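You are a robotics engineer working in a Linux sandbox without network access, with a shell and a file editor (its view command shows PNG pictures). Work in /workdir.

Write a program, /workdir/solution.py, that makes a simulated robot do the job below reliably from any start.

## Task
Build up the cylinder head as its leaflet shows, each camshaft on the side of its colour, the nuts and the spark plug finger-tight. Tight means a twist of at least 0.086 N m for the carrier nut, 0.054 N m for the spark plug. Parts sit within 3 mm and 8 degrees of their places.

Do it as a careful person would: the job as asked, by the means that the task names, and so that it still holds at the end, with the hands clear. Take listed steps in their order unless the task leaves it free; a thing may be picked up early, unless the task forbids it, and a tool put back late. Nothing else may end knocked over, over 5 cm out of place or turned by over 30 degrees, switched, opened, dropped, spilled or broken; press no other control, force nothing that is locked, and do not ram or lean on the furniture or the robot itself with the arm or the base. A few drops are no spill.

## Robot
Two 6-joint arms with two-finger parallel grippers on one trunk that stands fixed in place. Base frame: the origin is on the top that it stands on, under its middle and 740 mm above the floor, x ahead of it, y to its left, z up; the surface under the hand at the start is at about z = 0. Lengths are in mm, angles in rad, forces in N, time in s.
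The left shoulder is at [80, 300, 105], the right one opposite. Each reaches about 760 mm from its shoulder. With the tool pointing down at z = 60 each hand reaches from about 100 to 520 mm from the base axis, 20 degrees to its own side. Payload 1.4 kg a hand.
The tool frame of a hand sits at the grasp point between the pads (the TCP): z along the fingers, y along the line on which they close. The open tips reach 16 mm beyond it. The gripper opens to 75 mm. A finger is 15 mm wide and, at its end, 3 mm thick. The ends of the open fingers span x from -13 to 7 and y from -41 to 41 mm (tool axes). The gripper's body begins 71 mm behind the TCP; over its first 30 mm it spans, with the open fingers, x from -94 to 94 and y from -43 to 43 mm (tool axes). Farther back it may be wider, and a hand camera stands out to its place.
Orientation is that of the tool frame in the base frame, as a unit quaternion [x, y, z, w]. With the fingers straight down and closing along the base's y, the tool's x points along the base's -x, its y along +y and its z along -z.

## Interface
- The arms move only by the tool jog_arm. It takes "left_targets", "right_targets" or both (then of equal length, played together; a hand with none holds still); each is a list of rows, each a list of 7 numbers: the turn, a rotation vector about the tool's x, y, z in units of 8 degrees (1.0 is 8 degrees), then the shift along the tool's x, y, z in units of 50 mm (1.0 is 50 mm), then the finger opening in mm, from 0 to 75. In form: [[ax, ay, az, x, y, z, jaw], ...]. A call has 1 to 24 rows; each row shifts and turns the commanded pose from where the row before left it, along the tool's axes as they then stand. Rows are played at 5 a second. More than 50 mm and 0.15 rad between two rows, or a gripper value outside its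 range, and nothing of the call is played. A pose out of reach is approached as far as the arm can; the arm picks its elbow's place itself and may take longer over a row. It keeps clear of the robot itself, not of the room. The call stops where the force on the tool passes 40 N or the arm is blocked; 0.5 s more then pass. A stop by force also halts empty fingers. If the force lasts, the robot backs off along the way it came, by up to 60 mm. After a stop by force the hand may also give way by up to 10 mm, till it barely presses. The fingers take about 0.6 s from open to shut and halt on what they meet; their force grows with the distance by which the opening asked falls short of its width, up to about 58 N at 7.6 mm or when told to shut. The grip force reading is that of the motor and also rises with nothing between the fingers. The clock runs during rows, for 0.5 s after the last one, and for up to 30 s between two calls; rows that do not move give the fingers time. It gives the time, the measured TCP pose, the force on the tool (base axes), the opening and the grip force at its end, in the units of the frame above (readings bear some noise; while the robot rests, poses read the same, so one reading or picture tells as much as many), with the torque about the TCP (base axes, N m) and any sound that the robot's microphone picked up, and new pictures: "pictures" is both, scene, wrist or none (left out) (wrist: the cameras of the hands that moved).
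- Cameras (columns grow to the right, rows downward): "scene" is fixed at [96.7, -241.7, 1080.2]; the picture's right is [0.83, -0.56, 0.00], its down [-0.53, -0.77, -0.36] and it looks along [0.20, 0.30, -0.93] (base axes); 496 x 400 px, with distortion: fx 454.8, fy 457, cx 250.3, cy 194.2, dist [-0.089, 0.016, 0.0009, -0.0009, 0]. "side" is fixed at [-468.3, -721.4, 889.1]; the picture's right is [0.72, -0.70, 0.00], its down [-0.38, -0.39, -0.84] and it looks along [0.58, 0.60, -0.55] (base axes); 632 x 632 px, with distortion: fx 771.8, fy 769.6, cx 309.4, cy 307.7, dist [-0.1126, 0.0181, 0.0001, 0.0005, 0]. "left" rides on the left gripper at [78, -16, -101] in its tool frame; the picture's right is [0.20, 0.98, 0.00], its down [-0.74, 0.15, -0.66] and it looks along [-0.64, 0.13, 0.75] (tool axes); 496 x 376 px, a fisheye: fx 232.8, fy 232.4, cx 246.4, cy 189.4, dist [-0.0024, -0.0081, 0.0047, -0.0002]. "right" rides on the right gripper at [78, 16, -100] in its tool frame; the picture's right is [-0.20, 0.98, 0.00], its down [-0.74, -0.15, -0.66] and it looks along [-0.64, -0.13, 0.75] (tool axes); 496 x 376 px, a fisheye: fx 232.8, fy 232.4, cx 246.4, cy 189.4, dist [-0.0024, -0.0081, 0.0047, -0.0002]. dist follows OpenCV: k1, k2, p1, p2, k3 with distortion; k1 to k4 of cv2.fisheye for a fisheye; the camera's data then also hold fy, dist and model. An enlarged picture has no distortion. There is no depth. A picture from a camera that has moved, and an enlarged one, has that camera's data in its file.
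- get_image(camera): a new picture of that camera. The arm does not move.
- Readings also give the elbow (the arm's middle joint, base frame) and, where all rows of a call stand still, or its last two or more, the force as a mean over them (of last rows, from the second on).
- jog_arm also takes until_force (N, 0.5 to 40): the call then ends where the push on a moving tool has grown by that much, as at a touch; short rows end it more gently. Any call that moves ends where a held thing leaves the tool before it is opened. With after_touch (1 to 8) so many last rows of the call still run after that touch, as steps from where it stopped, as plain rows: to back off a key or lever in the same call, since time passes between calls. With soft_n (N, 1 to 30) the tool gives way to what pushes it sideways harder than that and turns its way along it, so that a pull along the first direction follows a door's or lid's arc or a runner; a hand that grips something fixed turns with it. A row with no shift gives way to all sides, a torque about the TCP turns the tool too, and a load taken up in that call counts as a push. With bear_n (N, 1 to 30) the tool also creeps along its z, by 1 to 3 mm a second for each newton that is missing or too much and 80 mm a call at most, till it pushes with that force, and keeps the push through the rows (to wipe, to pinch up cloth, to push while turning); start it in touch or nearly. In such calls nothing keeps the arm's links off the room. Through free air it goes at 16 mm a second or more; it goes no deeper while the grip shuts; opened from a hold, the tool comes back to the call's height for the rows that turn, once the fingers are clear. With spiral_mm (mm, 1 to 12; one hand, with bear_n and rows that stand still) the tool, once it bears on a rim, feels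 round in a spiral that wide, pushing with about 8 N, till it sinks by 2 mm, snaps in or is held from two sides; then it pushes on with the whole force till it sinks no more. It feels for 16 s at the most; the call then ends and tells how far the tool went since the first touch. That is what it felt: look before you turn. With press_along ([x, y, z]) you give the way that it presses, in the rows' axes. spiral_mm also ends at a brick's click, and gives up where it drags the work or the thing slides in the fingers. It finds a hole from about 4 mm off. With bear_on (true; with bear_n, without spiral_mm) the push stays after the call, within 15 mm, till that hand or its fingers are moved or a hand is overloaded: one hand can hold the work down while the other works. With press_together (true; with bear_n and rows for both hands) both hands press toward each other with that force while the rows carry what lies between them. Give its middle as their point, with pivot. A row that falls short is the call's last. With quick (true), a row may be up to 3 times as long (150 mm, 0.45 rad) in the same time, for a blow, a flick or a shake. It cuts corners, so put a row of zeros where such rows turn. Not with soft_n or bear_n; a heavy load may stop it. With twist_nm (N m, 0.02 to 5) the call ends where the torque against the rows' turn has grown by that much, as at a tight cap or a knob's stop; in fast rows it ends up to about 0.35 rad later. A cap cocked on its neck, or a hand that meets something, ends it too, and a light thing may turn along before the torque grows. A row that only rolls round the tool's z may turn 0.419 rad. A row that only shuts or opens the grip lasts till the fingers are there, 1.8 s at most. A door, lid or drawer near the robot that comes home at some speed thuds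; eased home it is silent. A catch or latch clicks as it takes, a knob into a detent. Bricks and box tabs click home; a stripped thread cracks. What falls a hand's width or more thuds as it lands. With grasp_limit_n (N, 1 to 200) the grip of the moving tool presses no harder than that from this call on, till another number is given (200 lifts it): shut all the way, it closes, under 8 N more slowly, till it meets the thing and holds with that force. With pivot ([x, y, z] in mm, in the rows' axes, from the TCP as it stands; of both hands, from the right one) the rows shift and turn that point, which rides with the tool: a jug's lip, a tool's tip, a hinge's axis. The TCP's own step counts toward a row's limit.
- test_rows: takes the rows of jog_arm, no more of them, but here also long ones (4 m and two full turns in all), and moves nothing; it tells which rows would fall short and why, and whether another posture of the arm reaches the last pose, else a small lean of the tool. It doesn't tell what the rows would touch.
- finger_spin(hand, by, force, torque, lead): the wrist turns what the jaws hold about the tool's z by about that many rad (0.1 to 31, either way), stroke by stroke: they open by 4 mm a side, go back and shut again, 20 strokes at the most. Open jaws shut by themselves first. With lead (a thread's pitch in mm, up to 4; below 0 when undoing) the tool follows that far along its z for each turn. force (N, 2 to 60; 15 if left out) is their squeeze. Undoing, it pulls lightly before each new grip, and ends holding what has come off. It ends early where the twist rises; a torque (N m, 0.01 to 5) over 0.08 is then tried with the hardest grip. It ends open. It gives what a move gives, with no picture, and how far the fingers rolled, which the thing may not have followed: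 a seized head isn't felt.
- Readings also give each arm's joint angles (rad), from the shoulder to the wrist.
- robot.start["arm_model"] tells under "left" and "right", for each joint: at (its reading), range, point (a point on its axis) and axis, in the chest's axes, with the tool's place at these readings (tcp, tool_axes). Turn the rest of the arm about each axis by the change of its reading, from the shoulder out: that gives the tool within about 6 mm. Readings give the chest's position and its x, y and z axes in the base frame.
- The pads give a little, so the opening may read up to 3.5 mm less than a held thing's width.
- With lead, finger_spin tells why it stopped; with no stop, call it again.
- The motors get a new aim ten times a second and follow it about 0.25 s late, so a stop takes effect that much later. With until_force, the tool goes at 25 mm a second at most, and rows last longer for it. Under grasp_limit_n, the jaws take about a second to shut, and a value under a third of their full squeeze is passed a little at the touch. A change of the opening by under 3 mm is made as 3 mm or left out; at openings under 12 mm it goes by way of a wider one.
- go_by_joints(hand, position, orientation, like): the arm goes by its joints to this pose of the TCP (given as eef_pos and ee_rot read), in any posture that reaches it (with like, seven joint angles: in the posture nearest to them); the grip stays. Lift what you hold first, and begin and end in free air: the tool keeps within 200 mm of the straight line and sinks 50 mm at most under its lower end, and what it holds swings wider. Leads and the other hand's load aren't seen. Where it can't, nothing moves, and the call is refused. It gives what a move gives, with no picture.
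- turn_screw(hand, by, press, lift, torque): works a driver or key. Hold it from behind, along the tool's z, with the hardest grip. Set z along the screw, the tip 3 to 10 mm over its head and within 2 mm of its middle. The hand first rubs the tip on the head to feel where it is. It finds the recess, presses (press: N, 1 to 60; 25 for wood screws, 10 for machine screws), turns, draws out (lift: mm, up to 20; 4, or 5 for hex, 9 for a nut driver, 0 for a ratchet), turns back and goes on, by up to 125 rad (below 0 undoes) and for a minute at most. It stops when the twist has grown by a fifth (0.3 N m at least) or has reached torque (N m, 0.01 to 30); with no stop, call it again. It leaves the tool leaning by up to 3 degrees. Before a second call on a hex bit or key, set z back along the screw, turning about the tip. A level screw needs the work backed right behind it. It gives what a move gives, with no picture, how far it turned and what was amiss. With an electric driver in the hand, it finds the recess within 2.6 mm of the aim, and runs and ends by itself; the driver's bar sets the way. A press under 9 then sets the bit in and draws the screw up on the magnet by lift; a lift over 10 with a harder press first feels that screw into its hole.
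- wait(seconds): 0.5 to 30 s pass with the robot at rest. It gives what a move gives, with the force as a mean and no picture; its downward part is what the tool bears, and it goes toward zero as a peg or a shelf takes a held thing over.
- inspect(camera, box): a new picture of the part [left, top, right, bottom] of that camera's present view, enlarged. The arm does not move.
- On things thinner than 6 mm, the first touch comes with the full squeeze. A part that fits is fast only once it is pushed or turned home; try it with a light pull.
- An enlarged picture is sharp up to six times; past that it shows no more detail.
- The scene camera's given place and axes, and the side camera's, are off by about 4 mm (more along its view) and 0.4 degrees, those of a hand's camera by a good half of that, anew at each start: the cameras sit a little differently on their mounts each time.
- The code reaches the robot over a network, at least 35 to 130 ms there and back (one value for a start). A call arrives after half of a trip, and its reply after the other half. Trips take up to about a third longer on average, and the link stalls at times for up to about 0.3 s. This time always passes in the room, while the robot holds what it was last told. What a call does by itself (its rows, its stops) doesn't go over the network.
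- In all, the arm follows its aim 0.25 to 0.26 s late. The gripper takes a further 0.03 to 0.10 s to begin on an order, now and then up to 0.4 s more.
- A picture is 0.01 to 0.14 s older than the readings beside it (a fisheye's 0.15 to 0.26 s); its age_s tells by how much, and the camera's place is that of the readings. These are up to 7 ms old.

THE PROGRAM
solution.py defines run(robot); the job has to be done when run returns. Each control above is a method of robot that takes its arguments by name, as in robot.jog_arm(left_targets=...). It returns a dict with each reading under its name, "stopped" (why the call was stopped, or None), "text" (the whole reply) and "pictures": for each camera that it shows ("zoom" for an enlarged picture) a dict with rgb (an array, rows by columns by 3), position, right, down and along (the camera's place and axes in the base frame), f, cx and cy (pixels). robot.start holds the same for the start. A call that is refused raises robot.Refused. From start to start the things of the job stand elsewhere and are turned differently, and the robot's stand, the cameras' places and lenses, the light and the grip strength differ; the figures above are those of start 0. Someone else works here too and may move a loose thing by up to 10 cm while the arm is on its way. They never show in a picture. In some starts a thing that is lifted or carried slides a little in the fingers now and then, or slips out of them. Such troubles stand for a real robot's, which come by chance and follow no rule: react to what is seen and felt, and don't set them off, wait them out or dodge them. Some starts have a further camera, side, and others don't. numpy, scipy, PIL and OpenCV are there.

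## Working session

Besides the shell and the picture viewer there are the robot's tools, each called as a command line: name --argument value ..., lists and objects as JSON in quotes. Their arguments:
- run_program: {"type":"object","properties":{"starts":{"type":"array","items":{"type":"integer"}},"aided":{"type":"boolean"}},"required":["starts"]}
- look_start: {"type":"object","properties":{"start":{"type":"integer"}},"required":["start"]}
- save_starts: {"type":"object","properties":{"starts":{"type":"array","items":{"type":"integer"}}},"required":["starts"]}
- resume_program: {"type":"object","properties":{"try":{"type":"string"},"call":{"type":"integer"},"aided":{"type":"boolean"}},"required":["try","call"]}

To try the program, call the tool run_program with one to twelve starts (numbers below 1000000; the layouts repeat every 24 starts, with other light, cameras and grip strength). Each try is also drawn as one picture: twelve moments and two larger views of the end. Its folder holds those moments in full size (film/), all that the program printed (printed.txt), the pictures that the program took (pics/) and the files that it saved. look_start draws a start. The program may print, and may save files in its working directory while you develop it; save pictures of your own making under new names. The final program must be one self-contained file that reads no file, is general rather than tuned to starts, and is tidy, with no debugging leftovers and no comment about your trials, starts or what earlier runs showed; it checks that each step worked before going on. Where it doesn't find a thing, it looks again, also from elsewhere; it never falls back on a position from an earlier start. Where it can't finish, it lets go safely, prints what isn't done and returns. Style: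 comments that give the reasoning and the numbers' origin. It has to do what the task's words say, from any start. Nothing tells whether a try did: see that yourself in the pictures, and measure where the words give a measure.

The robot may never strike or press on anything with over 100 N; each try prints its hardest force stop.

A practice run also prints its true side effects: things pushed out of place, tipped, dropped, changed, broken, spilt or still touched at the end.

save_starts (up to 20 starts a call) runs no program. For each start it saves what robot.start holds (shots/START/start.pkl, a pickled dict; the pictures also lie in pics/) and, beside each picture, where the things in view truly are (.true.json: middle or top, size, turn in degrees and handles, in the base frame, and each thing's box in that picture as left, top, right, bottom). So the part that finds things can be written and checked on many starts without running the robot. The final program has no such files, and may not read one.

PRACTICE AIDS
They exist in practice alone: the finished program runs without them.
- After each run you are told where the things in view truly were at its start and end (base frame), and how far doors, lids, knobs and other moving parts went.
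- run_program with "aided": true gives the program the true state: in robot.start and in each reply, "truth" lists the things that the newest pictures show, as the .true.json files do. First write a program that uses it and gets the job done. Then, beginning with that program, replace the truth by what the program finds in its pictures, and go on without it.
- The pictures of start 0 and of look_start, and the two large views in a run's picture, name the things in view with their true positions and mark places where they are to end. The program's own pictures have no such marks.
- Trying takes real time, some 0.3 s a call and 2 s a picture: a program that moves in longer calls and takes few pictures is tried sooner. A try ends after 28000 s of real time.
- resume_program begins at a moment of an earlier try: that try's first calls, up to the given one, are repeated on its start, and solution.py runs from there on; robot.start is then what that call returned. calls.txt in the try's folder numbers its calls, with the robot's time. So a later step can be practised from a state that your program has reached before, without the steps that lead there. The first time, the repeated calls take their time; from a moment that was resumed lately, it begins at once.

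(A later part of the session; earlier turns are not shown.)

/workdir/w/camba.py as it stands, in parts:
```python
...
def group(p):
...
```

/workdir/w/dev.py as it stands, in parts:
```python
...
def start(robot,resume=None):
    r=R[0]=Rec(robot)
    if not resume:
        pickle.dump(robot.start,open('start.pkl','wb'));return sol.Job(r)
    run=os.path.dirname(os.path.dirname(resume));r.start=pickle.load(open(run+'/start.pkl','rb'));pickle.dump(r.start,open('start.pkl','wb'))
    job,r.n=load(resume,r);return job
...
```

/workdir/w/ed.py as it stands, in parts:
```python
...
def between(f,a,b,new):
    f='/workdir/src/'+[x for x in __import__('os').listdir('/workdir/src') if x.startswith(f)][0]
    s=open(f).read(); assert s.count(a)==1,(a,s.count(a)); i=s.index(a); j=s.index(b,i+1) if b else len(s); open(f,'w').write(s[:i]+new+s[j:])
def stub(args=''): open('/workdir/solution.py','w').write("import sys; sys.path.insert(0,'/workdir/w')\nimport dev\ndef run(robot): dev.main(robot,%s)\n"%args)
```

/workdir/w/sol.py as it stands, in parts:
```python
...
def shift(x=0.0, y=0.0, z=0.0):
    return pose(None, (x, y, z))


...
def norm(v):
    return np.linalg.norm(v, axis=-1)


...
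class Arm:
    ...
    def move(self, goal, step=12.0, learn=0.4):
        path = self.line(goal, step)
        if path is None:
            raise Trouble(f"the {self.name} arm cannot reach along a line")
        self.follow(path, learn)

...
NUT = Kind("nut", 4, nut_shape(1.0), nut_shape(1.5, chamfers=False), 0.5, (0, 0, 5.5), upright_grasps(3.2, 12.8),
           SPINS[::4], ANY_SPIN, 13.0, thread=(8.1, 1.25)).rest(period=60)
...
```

```bash
cd /workdir; cat > w/lat.py <<'EOF'
import re,glob,sys,numpy as np,collections
out=collections.defaultdict(list)
for f in sorted(glob.glob('runs/04[3-7]_*/log.txt')):
    kind=None;last=None;seat=False
    for l in open(f):
        m=re.match(r'\d+ STEP \d+ (.*)',l)
        if m: kind=m.group(1)
        if ' deliver' in l: seat='deliver seat' in l; last=None
        m=re.match(r'(\d+) +z (-?[\d.]+) \[([^\]]*)\]',l)
        if m: last=(m.group(1),np.array([float(x) for x in m.group(3).split()]))
        if ' unload' in l and seat and last:
            out[kind].append((round(float(np.hypot(*last[1][:2])),1),round(last[1][2],1),f[5:16],last[0])); last=None
for k,v in out.items():
    v.sort(reverse=True); print(k,len(v),v[:8])
EOF
python3 w/lat.py; sed -n 286,348p src/80_job.py
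```

```text
tappet 102 [(5.1, np.float64(0.2), '047_start62', '126'), (4.8, np.float64(2.6), '047_start61', '145'), (4.4, np.float64(0.4), '047_start59', '93'), (3.7, np.float64(-0.3), '047_start43', '89'), (3.6, np.float64(0.6), '047_start58', '128'), (2.4, np.float64(1.5), '043_start38', '121'), (2.2, np.float64(1.1), '046_start48', '225'), (2.0, np.float64(1.0), '047_start60', '98')]
spark plug 39 [(6.2, np.float64(-1.4), '047_start59', '181'), (4.5, np.float64(-0.0), '047_start61', '349'), (4.2, np.float64(-0.7), '043_start39', '460'), (4.1, np.float64(0.1), '047_start58', '167'), (3.6, np.float64(-0.3), '047_start62', '176'), (3.3, np.float64(-1.3), '044_start39', '288'), (3.0, np.float64(-1.3), '043_start46', '232'), (2.8, np.float64(0.0), '047_start43', '165')]
dowel 60 [(3.1, np.float64(3.2), '047_start43', '311'), (2.7, np.float64(-0.3), '047_start62', '325'), (2.6, np.float64(0.3), '047_start59', '363'), (2.5, np.float64(-0.3), '047_start61', '451'), (2.3, np.float64(0.5), '047_start61', '395'), (2.1, np.float64(-0.1), '047_start58', '260'), (2.1, np.float64(-0.1), '047_start58', '197'), (1.8, np.float64(-0.4), '043_start42', '415')]
camshaft 72 [(3.7, np.float64(0.7), '047_start60', '680'), (3.6, np.float64(0.7), '047_start60', '546'), (3.5, np.float64(0.7), '047_start61', '491'), (3.4, np.float64(1.0), '047_start43', '504'), (3.1, np.float64(-0.0), '047_start62', '560'), (2.8, np.float64(0.9), '047_start62', '504'), (2.8, np.float64(0.2), '047_start58', '300'), (2.2, np.float64(3.0), '047_start59', '451')]
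carrier 60 [(4.0, np.float64(0.7), '047_start58', '546'), (4.0, np.float64(0.5), '047_start60', '737'), (3.4, np.float64(2.0), '047_start62', '658'), (3.4, np.float64(0.7), '047_start62', '748'), (3.0, np.float64(0.8), '047_start60', '803'), (2.5, np.float64(0.4), '047_start61', '896'), (2.4, np.float64(0.4), '047_start43', '717'), (2.3, np.float64(2.2), '047_start59', '623')]
nut 110 [(9.2, np.float64(1.4), '047_start61', '992'), (8.2, np.float64(-1.2), '047_start61', '1162'), (5.0, np.float64(-4.4), '046_start43', '1332'), (3.2, np.float64(1.2), '046_start48', '895'), (3.2, np.float64(0.0), '047_start58', '631'), (3.1, np.float64(0.2), '047_start58', '585'), (2.9, np.float64(0.1), '047_start43', '778'), (2.8, np.float64(0.1), '047_start59', '744')]

    # -- handling ----------------------------------------------------------------------------
    def approach(self, part, grasp, within):
        """Bring the open fingers to just over a part."""
        arm = self.arm
        above = over(arm, part.kind, part.pose, part.pose @ grasp.pose, spare=8 * DEG)
        if above is None:
            raise Trouble(f"the {part.kind.name} is just out of reach")
        if norm(arm.error(above, TIPS)[:3]) > 10:
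            arm.move(above)
        arm.settle(above, TIPS, within, 4.0, 1.5 * DEG, 2.5 * DEG, clear=True)

    def fetch(self, part, seat):
        """Take a part, unless a close look first shows that it has to be planned again."""
        station = Plan(self.world, self.arms, part, seat).taking()
        if station is None:
            # The others go first, which may clear the way. Then it is sought afresh, for it may not be what it seemed.
            stuck(part, seat, None)  # DEV
            part.tries += 3
            if part.tries > 7:
                self.world.lose(part)
            raise Trouble(f"no hand can take the {part.kind.name} where it lies")
        arm, kind, grasp = station.arm, part.kind, station.grasp
        log(" fetch", kind.name, part.middle.round(), arm.name, "grasp", (kind.grasps + kind.last_resorts).index(grasp), station.cost, station.total)  # DEV
        if not arm.calibrated:
            return self.use(arm)
        self.use(arm)
        part.pose, arm.jaw = station.place, station.opening
        self.attempt = T = part.pose @ grasp.pose
        self.go(over(arm, kind, part.pose, T, HOVER))
        if self.world.on_head(part.middle):
            self.register()
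        # The second look, from just over the part, leaves little room for the arm's errors.
        for reach, most_shift, most_turn, within in ((14, 7, 6 * DEG, 1.5), (4, 12, 35 * DEG, 1.2)):
            self.pinpoint(part, reach)
            change, T = to_step(inv(T) @ part.pose @ grasp.pose), part.pose @ grasp.pose
            if norm(change[:3]) > most_shift or norm(change[3:]) > most_turn:
                return
            self.approach(part, grasp, within)
        arm.move(shift(z=1) @ T, 6.0, 0)
        # Friction alone leaves the hand up to 6 mm high.
        if arm.error(T, TIPS)[2] > -9:
            arm.settle(T, TIPS, 1.2, 0.9, 1.5 * DEG, 2.5 * DEG, 7)
        if arm.error(T, TIPS)[2] < -3:
            raise Trouble(f"the fingers landed on something by the {kind.name}")
        arm.grip(0)
        log("   grasp", arm.error(T, TIPS)[:3], "gap", arm.gap, arm.reply[arm.name + "_grip_force"])  # DEV
        # The pads give by up to 3.5 mm; a nut is 2 mm wider over its corners, and a lobe is not round.
        least, most = (2 * LOBE_BASE, grasp.width + 2.5) if kind is CAMSHAFT else (grasp.width, grasp.width + 0.7)
        if not least - 3.6 < arm.gap < most:
            arm.release(station.opening)
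            raise Trouble(f"the fingers did not close on the {kind.name} as planned")
        # The jaws have centred the part and squared it to themselves.
        arm.load(part, from_step(to_step(inv(arm.pose) @ T) * (1, 0, 1, 0, 1, 0)) @ inv(grasp.closed.pose))
        part.sure, part.checked, part.misses, part.origin = True, False, 0, inv(arm.bias) @ arm.pose @ arm.hold
        self.world.lost = [p for p in self.world.lost if self.world.lacks(p.kind)]
        self.world.parts.remove(part)
        # What the arm falls short by as it lifts is the part's weight.
        self.rise(station.site.rise + 8 * (kind is CAMSHAFT), 0.9 if kind.long else 0)
        log("   load", (arm.centre - arm.unloaded[0]) * 1e3)  # DEV
        self.check_hold(fresh=True)

    def gauge(self, hole):
```

```bash
cd /workdir/w; ./E <<'EOF'
between('80','        # A nut that gets well below the thread','            arm.move(shift(z=start + 8)','''        away = (arm.pose @ arm.hold - place)[:3, 3]
        # A nut that has slid off the stud's end goes down beside it: aside, or well below the thread's start.
        if away[2] > kind.drop or kind is NUT and (norm(away[:2]) > 4.2 or away[2] < -2.8):
''')
EOF
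cd ..; sed -n '/away = (arm.pose @ arm.hold - place)/,+6p' src/80_job.py; grep -v "faint\|spare" runs/047_start43/log.txt | sed -n '/STEP 9/,$p' | cut -c1-200 | head -90; cat w/dropsum.sh; sed -n 1,200p w/dev.py
```

```text
        away = (arm.pose @ arm.hold - place)[:3, 3]
        # A nut that has slid off the stud's end goes down beside it: aside, or well below the thread's start.
        if away[2] > kind.drop or kind is NUT and (norm(away[:2]) > 4.2 or away[2] < -2.8):
            arm.move(shift(z=start + 8) @ place @ inv(arm.hold), 6.0, 0)
            raise Trouble(f"the {kind.name} did not go in")
        if kind is CAMSHAFT:
            arm.move(shift(*seat[:3, :3] @ (-2.0, 0, -0.7)) @ arm.pose, 6.0, 0)
784 STEP 9 nut
784  fetch nut [491. 86. 6.] left grasp 26 3.55 9.74
787    part 0.85 [-0.13 -2.33 1.74] [0. -0.06 -3.37] | T [120. -50. 6.] off [-0.6 2.5 -1.1] tilt 0/0
791    part 0.87 [0.16 0.06 0.06] [0.02 -0.06 -0.71] | T [120. -50. 6.] off [-0.8 2.4 0.6] tilt 0/0
794    grasp [-0.85 -0.32 0.68] gap 13.60 52.60
795    load [0. 0. 0. 0. 0. 0.]
796    loose 0.81 0.82 [0.36 0.21 -0.25 0.02 -0.13 0.18]
796    held 0.81 0.60 13.60 [-0.47 0.07 0.15 0.24 -0.19 0.54] | T [120. -50. 22.] off [-0.5 2.9 -0. ] tilt 0/0
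797  deliver [210. 56. 0.] 0.78 0.00 -0.00
801    loose 0.83 0.84 [0.27 0.14 -0.17 0.04 -0.19 0.25]
801    held 0.83 0.82 13.60 [-0.15 0.03 0.26 -0.1 -0.07 -0.29] | T [-162. -79. 23.] off [-0.8 2.2 -1.9] tilt 1/1
803     z 4.50 [-0.02 -0.73 5.98] [1.9, -2.9, 0.1] | T [-160. -78. 10.] off [-0. 2.7 -1.9] tilt 1/0
804     z 1.00 [0.16 -0.19 2.32] [0.0, 0.7, 1.4] | T [-160. -78. 6.] off [-0.2 2.2 -2.2] tilt 0/0
805     z -2.50 [0.38 -1.46 1.47] [0.2, 1.3, 5.3] | T [-160. -79. 6.] off [-0.4 2.4 -1.3] tilt 0/0
805    unload [2.35 -9.5 2.99 -1.19 -0.56 0.21] [-2.31 -5.7 1.79 0.71 -1.9 -0.12]
807    risen [1.46 -0.07 14.62]
807  fetch nut [415. -21. 6.] left grasp 2 2.05 6.55
810    part 0.85 [-0.05 -1.66 2.41] [-0.04 -0.03 11.96] | T [45. -156. 6.] off [0.2 2.3 -2. ] tilt 0/0
810  fetch nut [415. -22. 6.] left grasp 2 2.17 6.70
813    part 0.84 [-0.31 -0. 2.76] [0.03 -0.04 0.42] | T [45. -156. 6.] off [0.5 2.3 -2.4] tilt 0/0
815    part 0.84 [0.27 -0.33 -0.3 ] [0.03 0.04 1.48] | T [45. -156. 6.] off [0.3 2.6 0.7] tilt 0/0
819    grasp [-0.05 -0.13 0.54] gap 12.10 53.90
820    load [0. 0. 0. 0. 0. 0.]
821    loose 0.87 0.87 [-0. -0.01 -0.01 -0.06 0.06 -0.09]
821    held 0.87 0.85 12.10 [0.24 0.18 -0.02 0.24 -0.18 0.62] | T [43. -154. 18.] off [-0.2 2.2 0.1] tilt 1/1
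821  deliver seat 4.40 120.00 -0.13
824    head 0.72 416 [0.09 -0.31 0.19]
825    loose 0.87 0.88 [-0.08 -0.04 0.07 -0.05 -0.08 -0.1 ]
825    held 0.87 0.90 12.10 [0.05 -0.05 -0.06 -0.44 -0.02 -1.05] | T [63. 52. 151.] off [-0.4 -0.1 -0.4] tilt 2/2
827    head 0.77 22 [-0.34 -0.07 -0.29]
827    aim [0.07 0.26 0.94] [-0.16 -0.33 -0.04]
827 OFFSET [-2.33 -0.84 0. ]
831     dip 0.40 [0.82 0.25 5.56] | T [64. 54. 135.] off [2.2 1.8 -0.2] tilt 0/1
832     z -3.10 [0.49 -0.01 5.28] [2.9, -2.2, 5.0] | T [64. 54. 135.] off [2.6 2. 0.1] tilt 2/1
833     z -6.60 [0.21 0.04 5.63] [1.8, -1.6, 10.0] | T [64. 54. 135.] off [2.9 1.9 -0.2] tilt 2/1
834 TROUBLE the nut did not go in
834  deliver seat 4.69 120.00 -0.13
835    head 0.71 442 [2.46 1.25 0.13]
836    loose 0.88 0.87 [-0.04 -0.02 0.04 -0.05 -0.1 0.04]
836    held 0.88 0.88 12.10 [0.03 -0.05 -0.04 -0.48 0. -1.11] | T [63. 54. 146.] off [-0.1 0.7 -0.7] tilt 1/1
839    head 0.78 23 [0.21 0.2 0.06]
839    aim [0.08 -0. 0.56] [0.31 0.24 -1.84]
839 OFFSET [-1.82 2.82 0. ]
842     dip 0.40 [-1.08 -0.44 5.79] | T [62. 49. 135.] off [2.1 -2.6 -0.4] tilt 1/1
843     z -3.10 [-0.5 -0.11 5.67] [4.0, -2.3, 9.3] | T [62. 49. 135.] off [1.6 -2.9 -0.3] tilt 1/1
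844     z -6.60 [-0.12 -0. 5.83] [2.8, -2.2, 10.6] | T [63. 49. 135.] off [2.2 -3. -0.4] tilt 1/1
845 TROUBLE the nut did not go in
845  deliver seat 4.72 60.00 -0.07
846    head 0.74 466 [1.79 -3.02 -0.82]
847    loose 0.85 0.85 [-0.16 -0.02 0.09 0.06 0.13 -0.04]
847    held 0.85 0.86 12.10 [0.07 -0.07 -0.11 -0.64 0. -1.53] | T [62. 49. 147.] off [-0.4 -1.1 0.7] tilt 1/1
857    head 0.75 67 [0.09 0.72 -0.83]
857    aim [-0.25 -0.78 0.9 ] [-0.65 -0.4 0.56]
865    head 0.78 70 [-0.01 -0.33 -0.19]
865    aim [-0.21 0.11 0.48] [0.02 -0.08 -0.87]
865 OFFSET [-1.05 2.98 0. ]
868     dip 0.40 [0.37 -0.56 3.6 ] | T [63. 49. 135.] off [1.2 -3. 1.8] tilt 1/0
869     z -3.10 [0.74 -0.64 3.64] [3.3, -0.9, 4.4] | T [63. 49. 135.] off [0.9 -3. 1.8] tilt 1/1
870     z -6.60 [1.19 -0.53 3.61] [1.7, 0.1, 9.3] | T [63. 49. 135.] off [0.5 -3.1 1.8] tilt 1/1
871     z -10.10 [1.96 -0.69 3.67] [0.3, 0.1, 9.6] | T [64. 49. 135.] off [0.8 -2.9 1.7] tilt 1/2
872 TROUBLE the nut did not go in
872  deliver seat 5.33 60.00 -0.07
873    head 0.77 561 [0.42 -2.4 1.19]
874    loose 0.89 0.90 [0. 0. -0.01 -0. 0.05 0.16]
874    held 0.89 0.89 12.10 [0. -0. -0.03 -0.07 0.26 -0.11] | T [63. 50. 144.] off [-0.1 -0.1 0.6] tilt 1/1
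878    head 0.83 72 [0.04 0.25 0.53]
878    aim [-0.22 -0.21 -0.02] [0.07 -0.14 -0.66]
878 OFFSET [-2.07 1.24 0. ]
881     dip 0.40 [0.39 0.12 5.15] | T [63. 51. 134.] off [2.3 -1.2 -0.7] tilt 0/0
882     z -3.10 [-1.48 1.32 -0.11] [2.0, -0.1, 2.7] | T [61. 52. 129.] off [2.2 -1.4 -0.5] tilt 0/0
883     z -6.60 [-1.52 0.77 0.33] [1.2, -0.2, 8.2] | T [61. 52. 129.] off [2.2 -0.8 -0.9] tilt 0/0
884    unload [0.9 -1.73 -6.29 1.29 0.9 -0.37] [0.77 3.27 -3.05 -3.69 1.14 2.46]
886    risen [0.43 -0.39 14.34]
887    head 0.46 282 [-0.48 -0.63 -0.4 ]
888    head 0.73 426 [3.19 -0.62 -0.42]
889    part 0.90 [2.46 -0.96 -0.02] [-0.13 0.18 0.98] | T [61. 52. 129.] off [-0.5 -0.9 -0.5] tilt 0/0
889   confirm nut [0.72 0.32 7.51] 0.45
889 SNAP clock 1328 real 911 cpu 195
889 FINAL {'blue inlet camshaft': (3,), 'red exhaust camshaft': (4,)}
889 END ok
#!/bin/bash
for d in "$@"; do echo -n "$(basename $d | cut -c10-): "; awk '/INJECT/{printf "\n   DROP@%s ",$1} /STEP/{printf "%s@%s ",$3,$1} / fetch /{printf "f "} / look /{printf "L"} / found cam| found carr/{printf "F "} /TROUBLE/&&!/was stopped/{n=$1;$1="";$2="";if($0!=p)printf "[%s%s] ",n,substr($0,1,36);else printf "+";p=$0} /STOPPED/&&!/inject/{printf "REAL-STOP@%s ",$1} /deliver \[/{printf "(relay %s) ",$NF} /deliver seat/{printf "seat "} /IMPASSE/{printf "IMPASSE"} END{print ""}' $d/log.txt; done
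"""development wrapper: logging, overlays, snapshots"""
import sys,pickle,time,os,io,re,glob,traceback
sys.path.insert(0,'/workdir/w')
os.environ.setdefault('OMP_NUM_THREADS','1')
import numpy as np,cv2,viz,sol
cv2.setNumThreads(1)
np.set_printoptions(precision=1,suppress=True,linewidth=200)
class Rec:
    def __init__(s,robot): s.r=robot;s.start=robot.start;s.Refused=robot.Refused;s.n=0;s.clock=0;s.f=open('rec.pkl','wb');s.wait=0;s.truth=None
    def __getattr__(s,name):
        def call(**k):
            if _D.get('at') and s.n-_D['at']>LIMIT and name=='test_rows' and not J[0].arm.part: _D['at']=0;raise sol.Impasse('limit')
            s.n+=1;t=time.time();cut=name=='jog_arm' and inject(k)
            try:
                r=getattr(s.r,name)(**k)
                if cut: r=dict(r);r['stopped']='the held thing left the tool (injected)'
            except s.r.Refused as e: log('REFUSED',name,str(e)[:200]);raise
            s.wait+=time.time()-t;s.clock=r.get('clock',s.clock)
            pickle.dump((s.n,name,k,{a:b for a,b in r.items() if a!='pictures'}),s.f);s.f.flush()
            if r.get('truth'): s.truth=r['truth'];J[0] and note(s.truth)
            if r.get('stopped') : log('STOPPED',r['stopped'])
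            if name!='test_rows':
                for l in r['text'].split('\n'):
                    if re.search('sound|hear|thud|click|crack|reach|short',l): log('TEXT',l[:200])
            return r
        return call
DROP={};_D={'part':None,'left':0,'done':set()}
def inject(k):
    """practice only: open the jaws part way through a carry"""
    job=J[0];arm=job and job.arm
    if not arm or not arm.part or arm.part.kind.name not in DROP: return False
    key=(arm.part.kind.name,_D.get('step',len(job.done)))
    if key in _D['done']: return False
    if _D['part']!=key:
        rng=np.random.default_rng([number(),SEED,key[1]]);_D['part']=key;_D['left']=rng.uniform(*DROP[key[0]])
    name=arm.name+'_targets';rows=k[name]
    for j,row in enumerate(rows):
        _D['left']-=50*np.linalg.norm(row[3:6])
        if _D['left']<0:
            _D['done'].add(key);_D['at']=R[0].n;more=rows[j+1:j+2]
            k[name]=(rows[:j+1]+[[*r[:6],60.] for r in more]+[[0]*6+[60.]]*2+[[0]*6+[0.]]*2)[-24:] if j<19 else rows[:j-4]+[[0]*6+[60.]]*2+[[0]*6+[0.]]*2
            log('INJECT',key,arm.pose[:3,3]);return True
    return False
SEED=0;LIMIT=1e9
R=[None];N=[0];F=[None];T0=time.time()
def fmt(a): return f'{a:.2f}' if isinstance(a,(float,np.floating)) else re.sub(r'\s+',' ',str(a)).replace('[ ','[') if not isinstance(a,str) else a
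def log(*a):
    if a[0]=='  paint': return
    if F[0] is None: F[0]=open('log.txt','w')
    F[0].write(f'{R[0].n if R[0] else 0} '+' '.join(map(fmt,a))+'\n');F[0].flush()
def show(view,items,label='',*more):
    os.makedirs('dbg',exist_ok=True);n=R[0].n
    cv2.imwrite(f'dbg/{n:04d}_{label.split()[0]}.jpg',viz.draw(view,items,1.2,f'{n} {label}'),[1,85])
    pickle.dump((dict(rgb=cv2.imencode('.png',view.rgb)[1],f=view.f,cx=view.centre[0],cy=view.centre[1]),view.camera,[T for _,T in items],label,more,[(shname(sh),T) for sh,T in view.screens if shname(sh)],R[0].truth,J[0].world.head),open(f'dbg/{n:04d}.pkl','wb')) if KEEP and label.split()[0] in KEEP else None
KEEP=()
def shname(sh):
    if sh is sol.HEAD: return 'HEAD'
    for k in sol.KINDS:
        if sh is k.shape: return k.name
    for a in J[0].arms:
        if sh is sol.hand_shape(round(a.gap)): return round(a.gap)
def getview(f):
    pic,cam,Ts,label,more,scr,truth,head=pickle.load(open(f,'rb'));pic['rgb']=cv2.imdecode(pic['rgb'],1)
    K={k.name:k.shape for k in sol.KINDS};K['HEAD']=sol.HEAD
    v=sol.View(pic,cam,[(K[n] if isinstance(n,str) else sol.hand_shape(n),T) for n,T in scr])
    v.T,v.label,v.more,v.truth,v.head,v.file=Ts[0],label,more,truth,head,f
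    return v
NAMES={'tappet':('bucket tappet',(0,0,11)),'spark plug':('spark plug',(0,0,36.5)),'dowel':('dowel pin',(0,0,12)),'carrier':('cam carrier',(0,0,9)),'nut':('carrier nut',(0,0,5.5)),'camshaft':('t camshaft',(0,9,0))}
J=[None]
def true(kind,T):
    """true less believed middle, both relative to the head, and true/believed tilt"""
    t=R[0].truth
    if not t: return ''
    t=t['things'] if isinstance(t,dict) else t
    if kind.name not in NAMES: return ''
    name,mid=NAMES[kind.name];head=J[0].world.head
    real=min([(365,80),(365,130),(365,380)],key=lambda h:sol.norm(h-head[:2,3]))
    if sol.norm(real-head[:2,3])>30: real=head[:2,3]
    p=sol.apply(sol.inv(head)@T,mid);c=[x for x in t if name in x['name']]
    if not c: return 'T?'
    x=min(c,key=lambda x:sol.norm(np.array(x['centre'])-(*real,0)-p));q=np.array(x['centre'])-(*real,0)
    return f"| T {fmt(q)} off {fmt((q-p).round(1))} tilt {x['tilt']}/{np.degrees(np.arccos(min(1,T[2,2]))):.0f}"
sol.true=true
def stuck(arm,goal,space):
    os.makedirs('snap',exist_ok=True);J[0].stuck=(arm,goal,space)
    for a in J[0].arms: a.reply={k:v for k,v in a.reply.items() if k!='pictures'}
    dump(J[0],f'snap/stuck{R[0].n}.pkl');del J[0].stuck
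sol.stuck=stuck
sol.log,sol.show=log,show
def table(robot):
    t={'robot':robot}
    for k in sol.KINDS: t[k.name]=k;t[k.name+'.shape']=k.shape
    return t
def dump(job,name):
    ids={id(v):k for k,v in table(job.robot).items()};ids.update({id(s):('step',i) for i,s in enumerate(sol.STEPS)})
    class P(pickle.Pickler):
        def persistent_id(s,o): return ids.get(id(o))
    with open(name,'wb') as f: P(f).dump((job,job.robot.n))
def load(name,robot):
    t=table(robot)
    class U(pickle.Unpickler):
        def persistent_load(s,k): return sol.STEPS[k[1]] if isinstance(k,tuple) else t[k]
    job,n=U(open(name,'rb')).load()
    if job.world:
        for k,v in dict(failures=[],faint=[],surveys=0).items(): job.world.__dict__.setdefault(k,v)
        for p in job.world.parts+job.world.lost: p.__dict__.setdefault('sure',True)
    return job,n
def snap(job):
    os.makedirs('snap',exist_ok=True)
    for a in job.arms: a.reply={k:v for k,v in a.reply.items() if k!='pictures'}
    dump(job,f'snap/{job.robot.n}.pkl');log('SNAP',f'clock {job.robot.clock:.0f} real {time.time()-T0:.0f} cpu {time.process_time():.0f}')
def start(robot,resume=None):
    r=R[0]=Rec(robot)
    if not resume:
        pickle.dump(robot.start,open('start.pkl','wb'));return sol.Job(r)
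    run=os.path.dirname(os.path.dirname(resume));r.start=pickle.load(open(run+'/start.pkl','rb'));pickle.dump(r.start,open('start.pkl','wb'))
    job,r.n=load(resume,r);return job
LAST={}
def note(t):
    t=t['things'] if isinstance(t,dict) else t
    for x in t:
        if 'cam carrier' in x['name'] and _D.get('at') and not any(a.part for a in J[0].arms) and (key:=(*x['centre'],x['tilt'])) not in _D['done']: _D['done'].add(key);log('    TRUEC',x['centre'],x['yaw'],x['tilt'])
        if 't camshaft' in x['name']:
            v=(x['tilt'],)
            if LAST.get(x['name'],(0,))!=v and x['centre'][2]<100 and x['centre'][2]>96 and not any(a.part and a.part.kind is sol.CAMSHAFT for a in J[0].arms): log('    TRUE',x['name'][:4],x['centre'],x['tilt']);LAST[x['name']]=v
def final(): return str(LAST)
def number(): return int(re.search(r'start(\d+)',os.getcwd())[1])
def main(robot,resume=None,steps=15,only=None,drop={},seed=0,keep=(),limit=1e9):
    global SEED,KEEP,LIMIT
    LIMIT=limit
    DROP.update(drop);SEED=seed;KEEP=keep or KEEP
    job=J[0]=start(robot,resume)
    try:
        if not resume:
            job.begin();snap(job)
            import dettest;log('SURVEY',dettest.compare(job.world,number()))
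        for k in only or ():
            _D['step']=k;_D['at']=0
            try: job.install(sol.STEPS[k])
            except sol.Impasse as e:
                log('IMPASSE',str(e));print('IMPASSE',k,str(e)[:80]);_D['at']=0;job.persist(job.leave,4)
                if str(e)!='limit': break
                job.world.parts=[p for p in job.world.parts if not (p.kind is sol.STEPS[k][0] and p.tries and not p.seated)]
            snap(job)
        while len(job.done)<steps and not only:
            job.install(sol.STEPS[len(job.done)]);snap(job)
        msg='END ok'
    except Exception as e: msg='END FAIL '+(str(e) if isinstance(e,(sol.Trouble,sol.Impasse)) else traceback.format_exc()[-700:])
    _D['at']=0
    if steps==15: log('LEAVE',job.persist(job.leave,4))
    log('FINAL',final());log(msg);print(msg,len(job.done),f'calls {job.robot.n} real {time.time()-T0:.0f} cpu {time.process_time():.0f}')
_load=load
def load(name,robot):
    job,n=_load(name,robot)
    if job.world:
        w=job.world
        if not hasattr(w,'lost'):
            new=sol.World(w.bench,job.arms);w.places,w.chances,w.lost=new.places,new.chances,[]
        for p in w.parts+[a.part for a in job.arms if a.part]: p.__dict__.setdefault('checked',p.seated);p.__dict__.setdefault('askew',p.kind is sol.CAMSHAFT);p.__dict__.setdefault('sought',False)
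    return job,n
```

```bash
cd /workdir/w; ./E <<'EOF'
stub("only=(9,10),drop={'carrier':(25,400)},seed=5,limit=450,keep=('part','find')")
EOF
cat ../solution.py
```

```text
import sys; sys.path.insert(0,'/workdir/w')
import dev
def run(robot): dev.main(robot,only=(9,10),drop={'carrier':(25,400)},seed=5,limit=450,keep=('part','find'))
```

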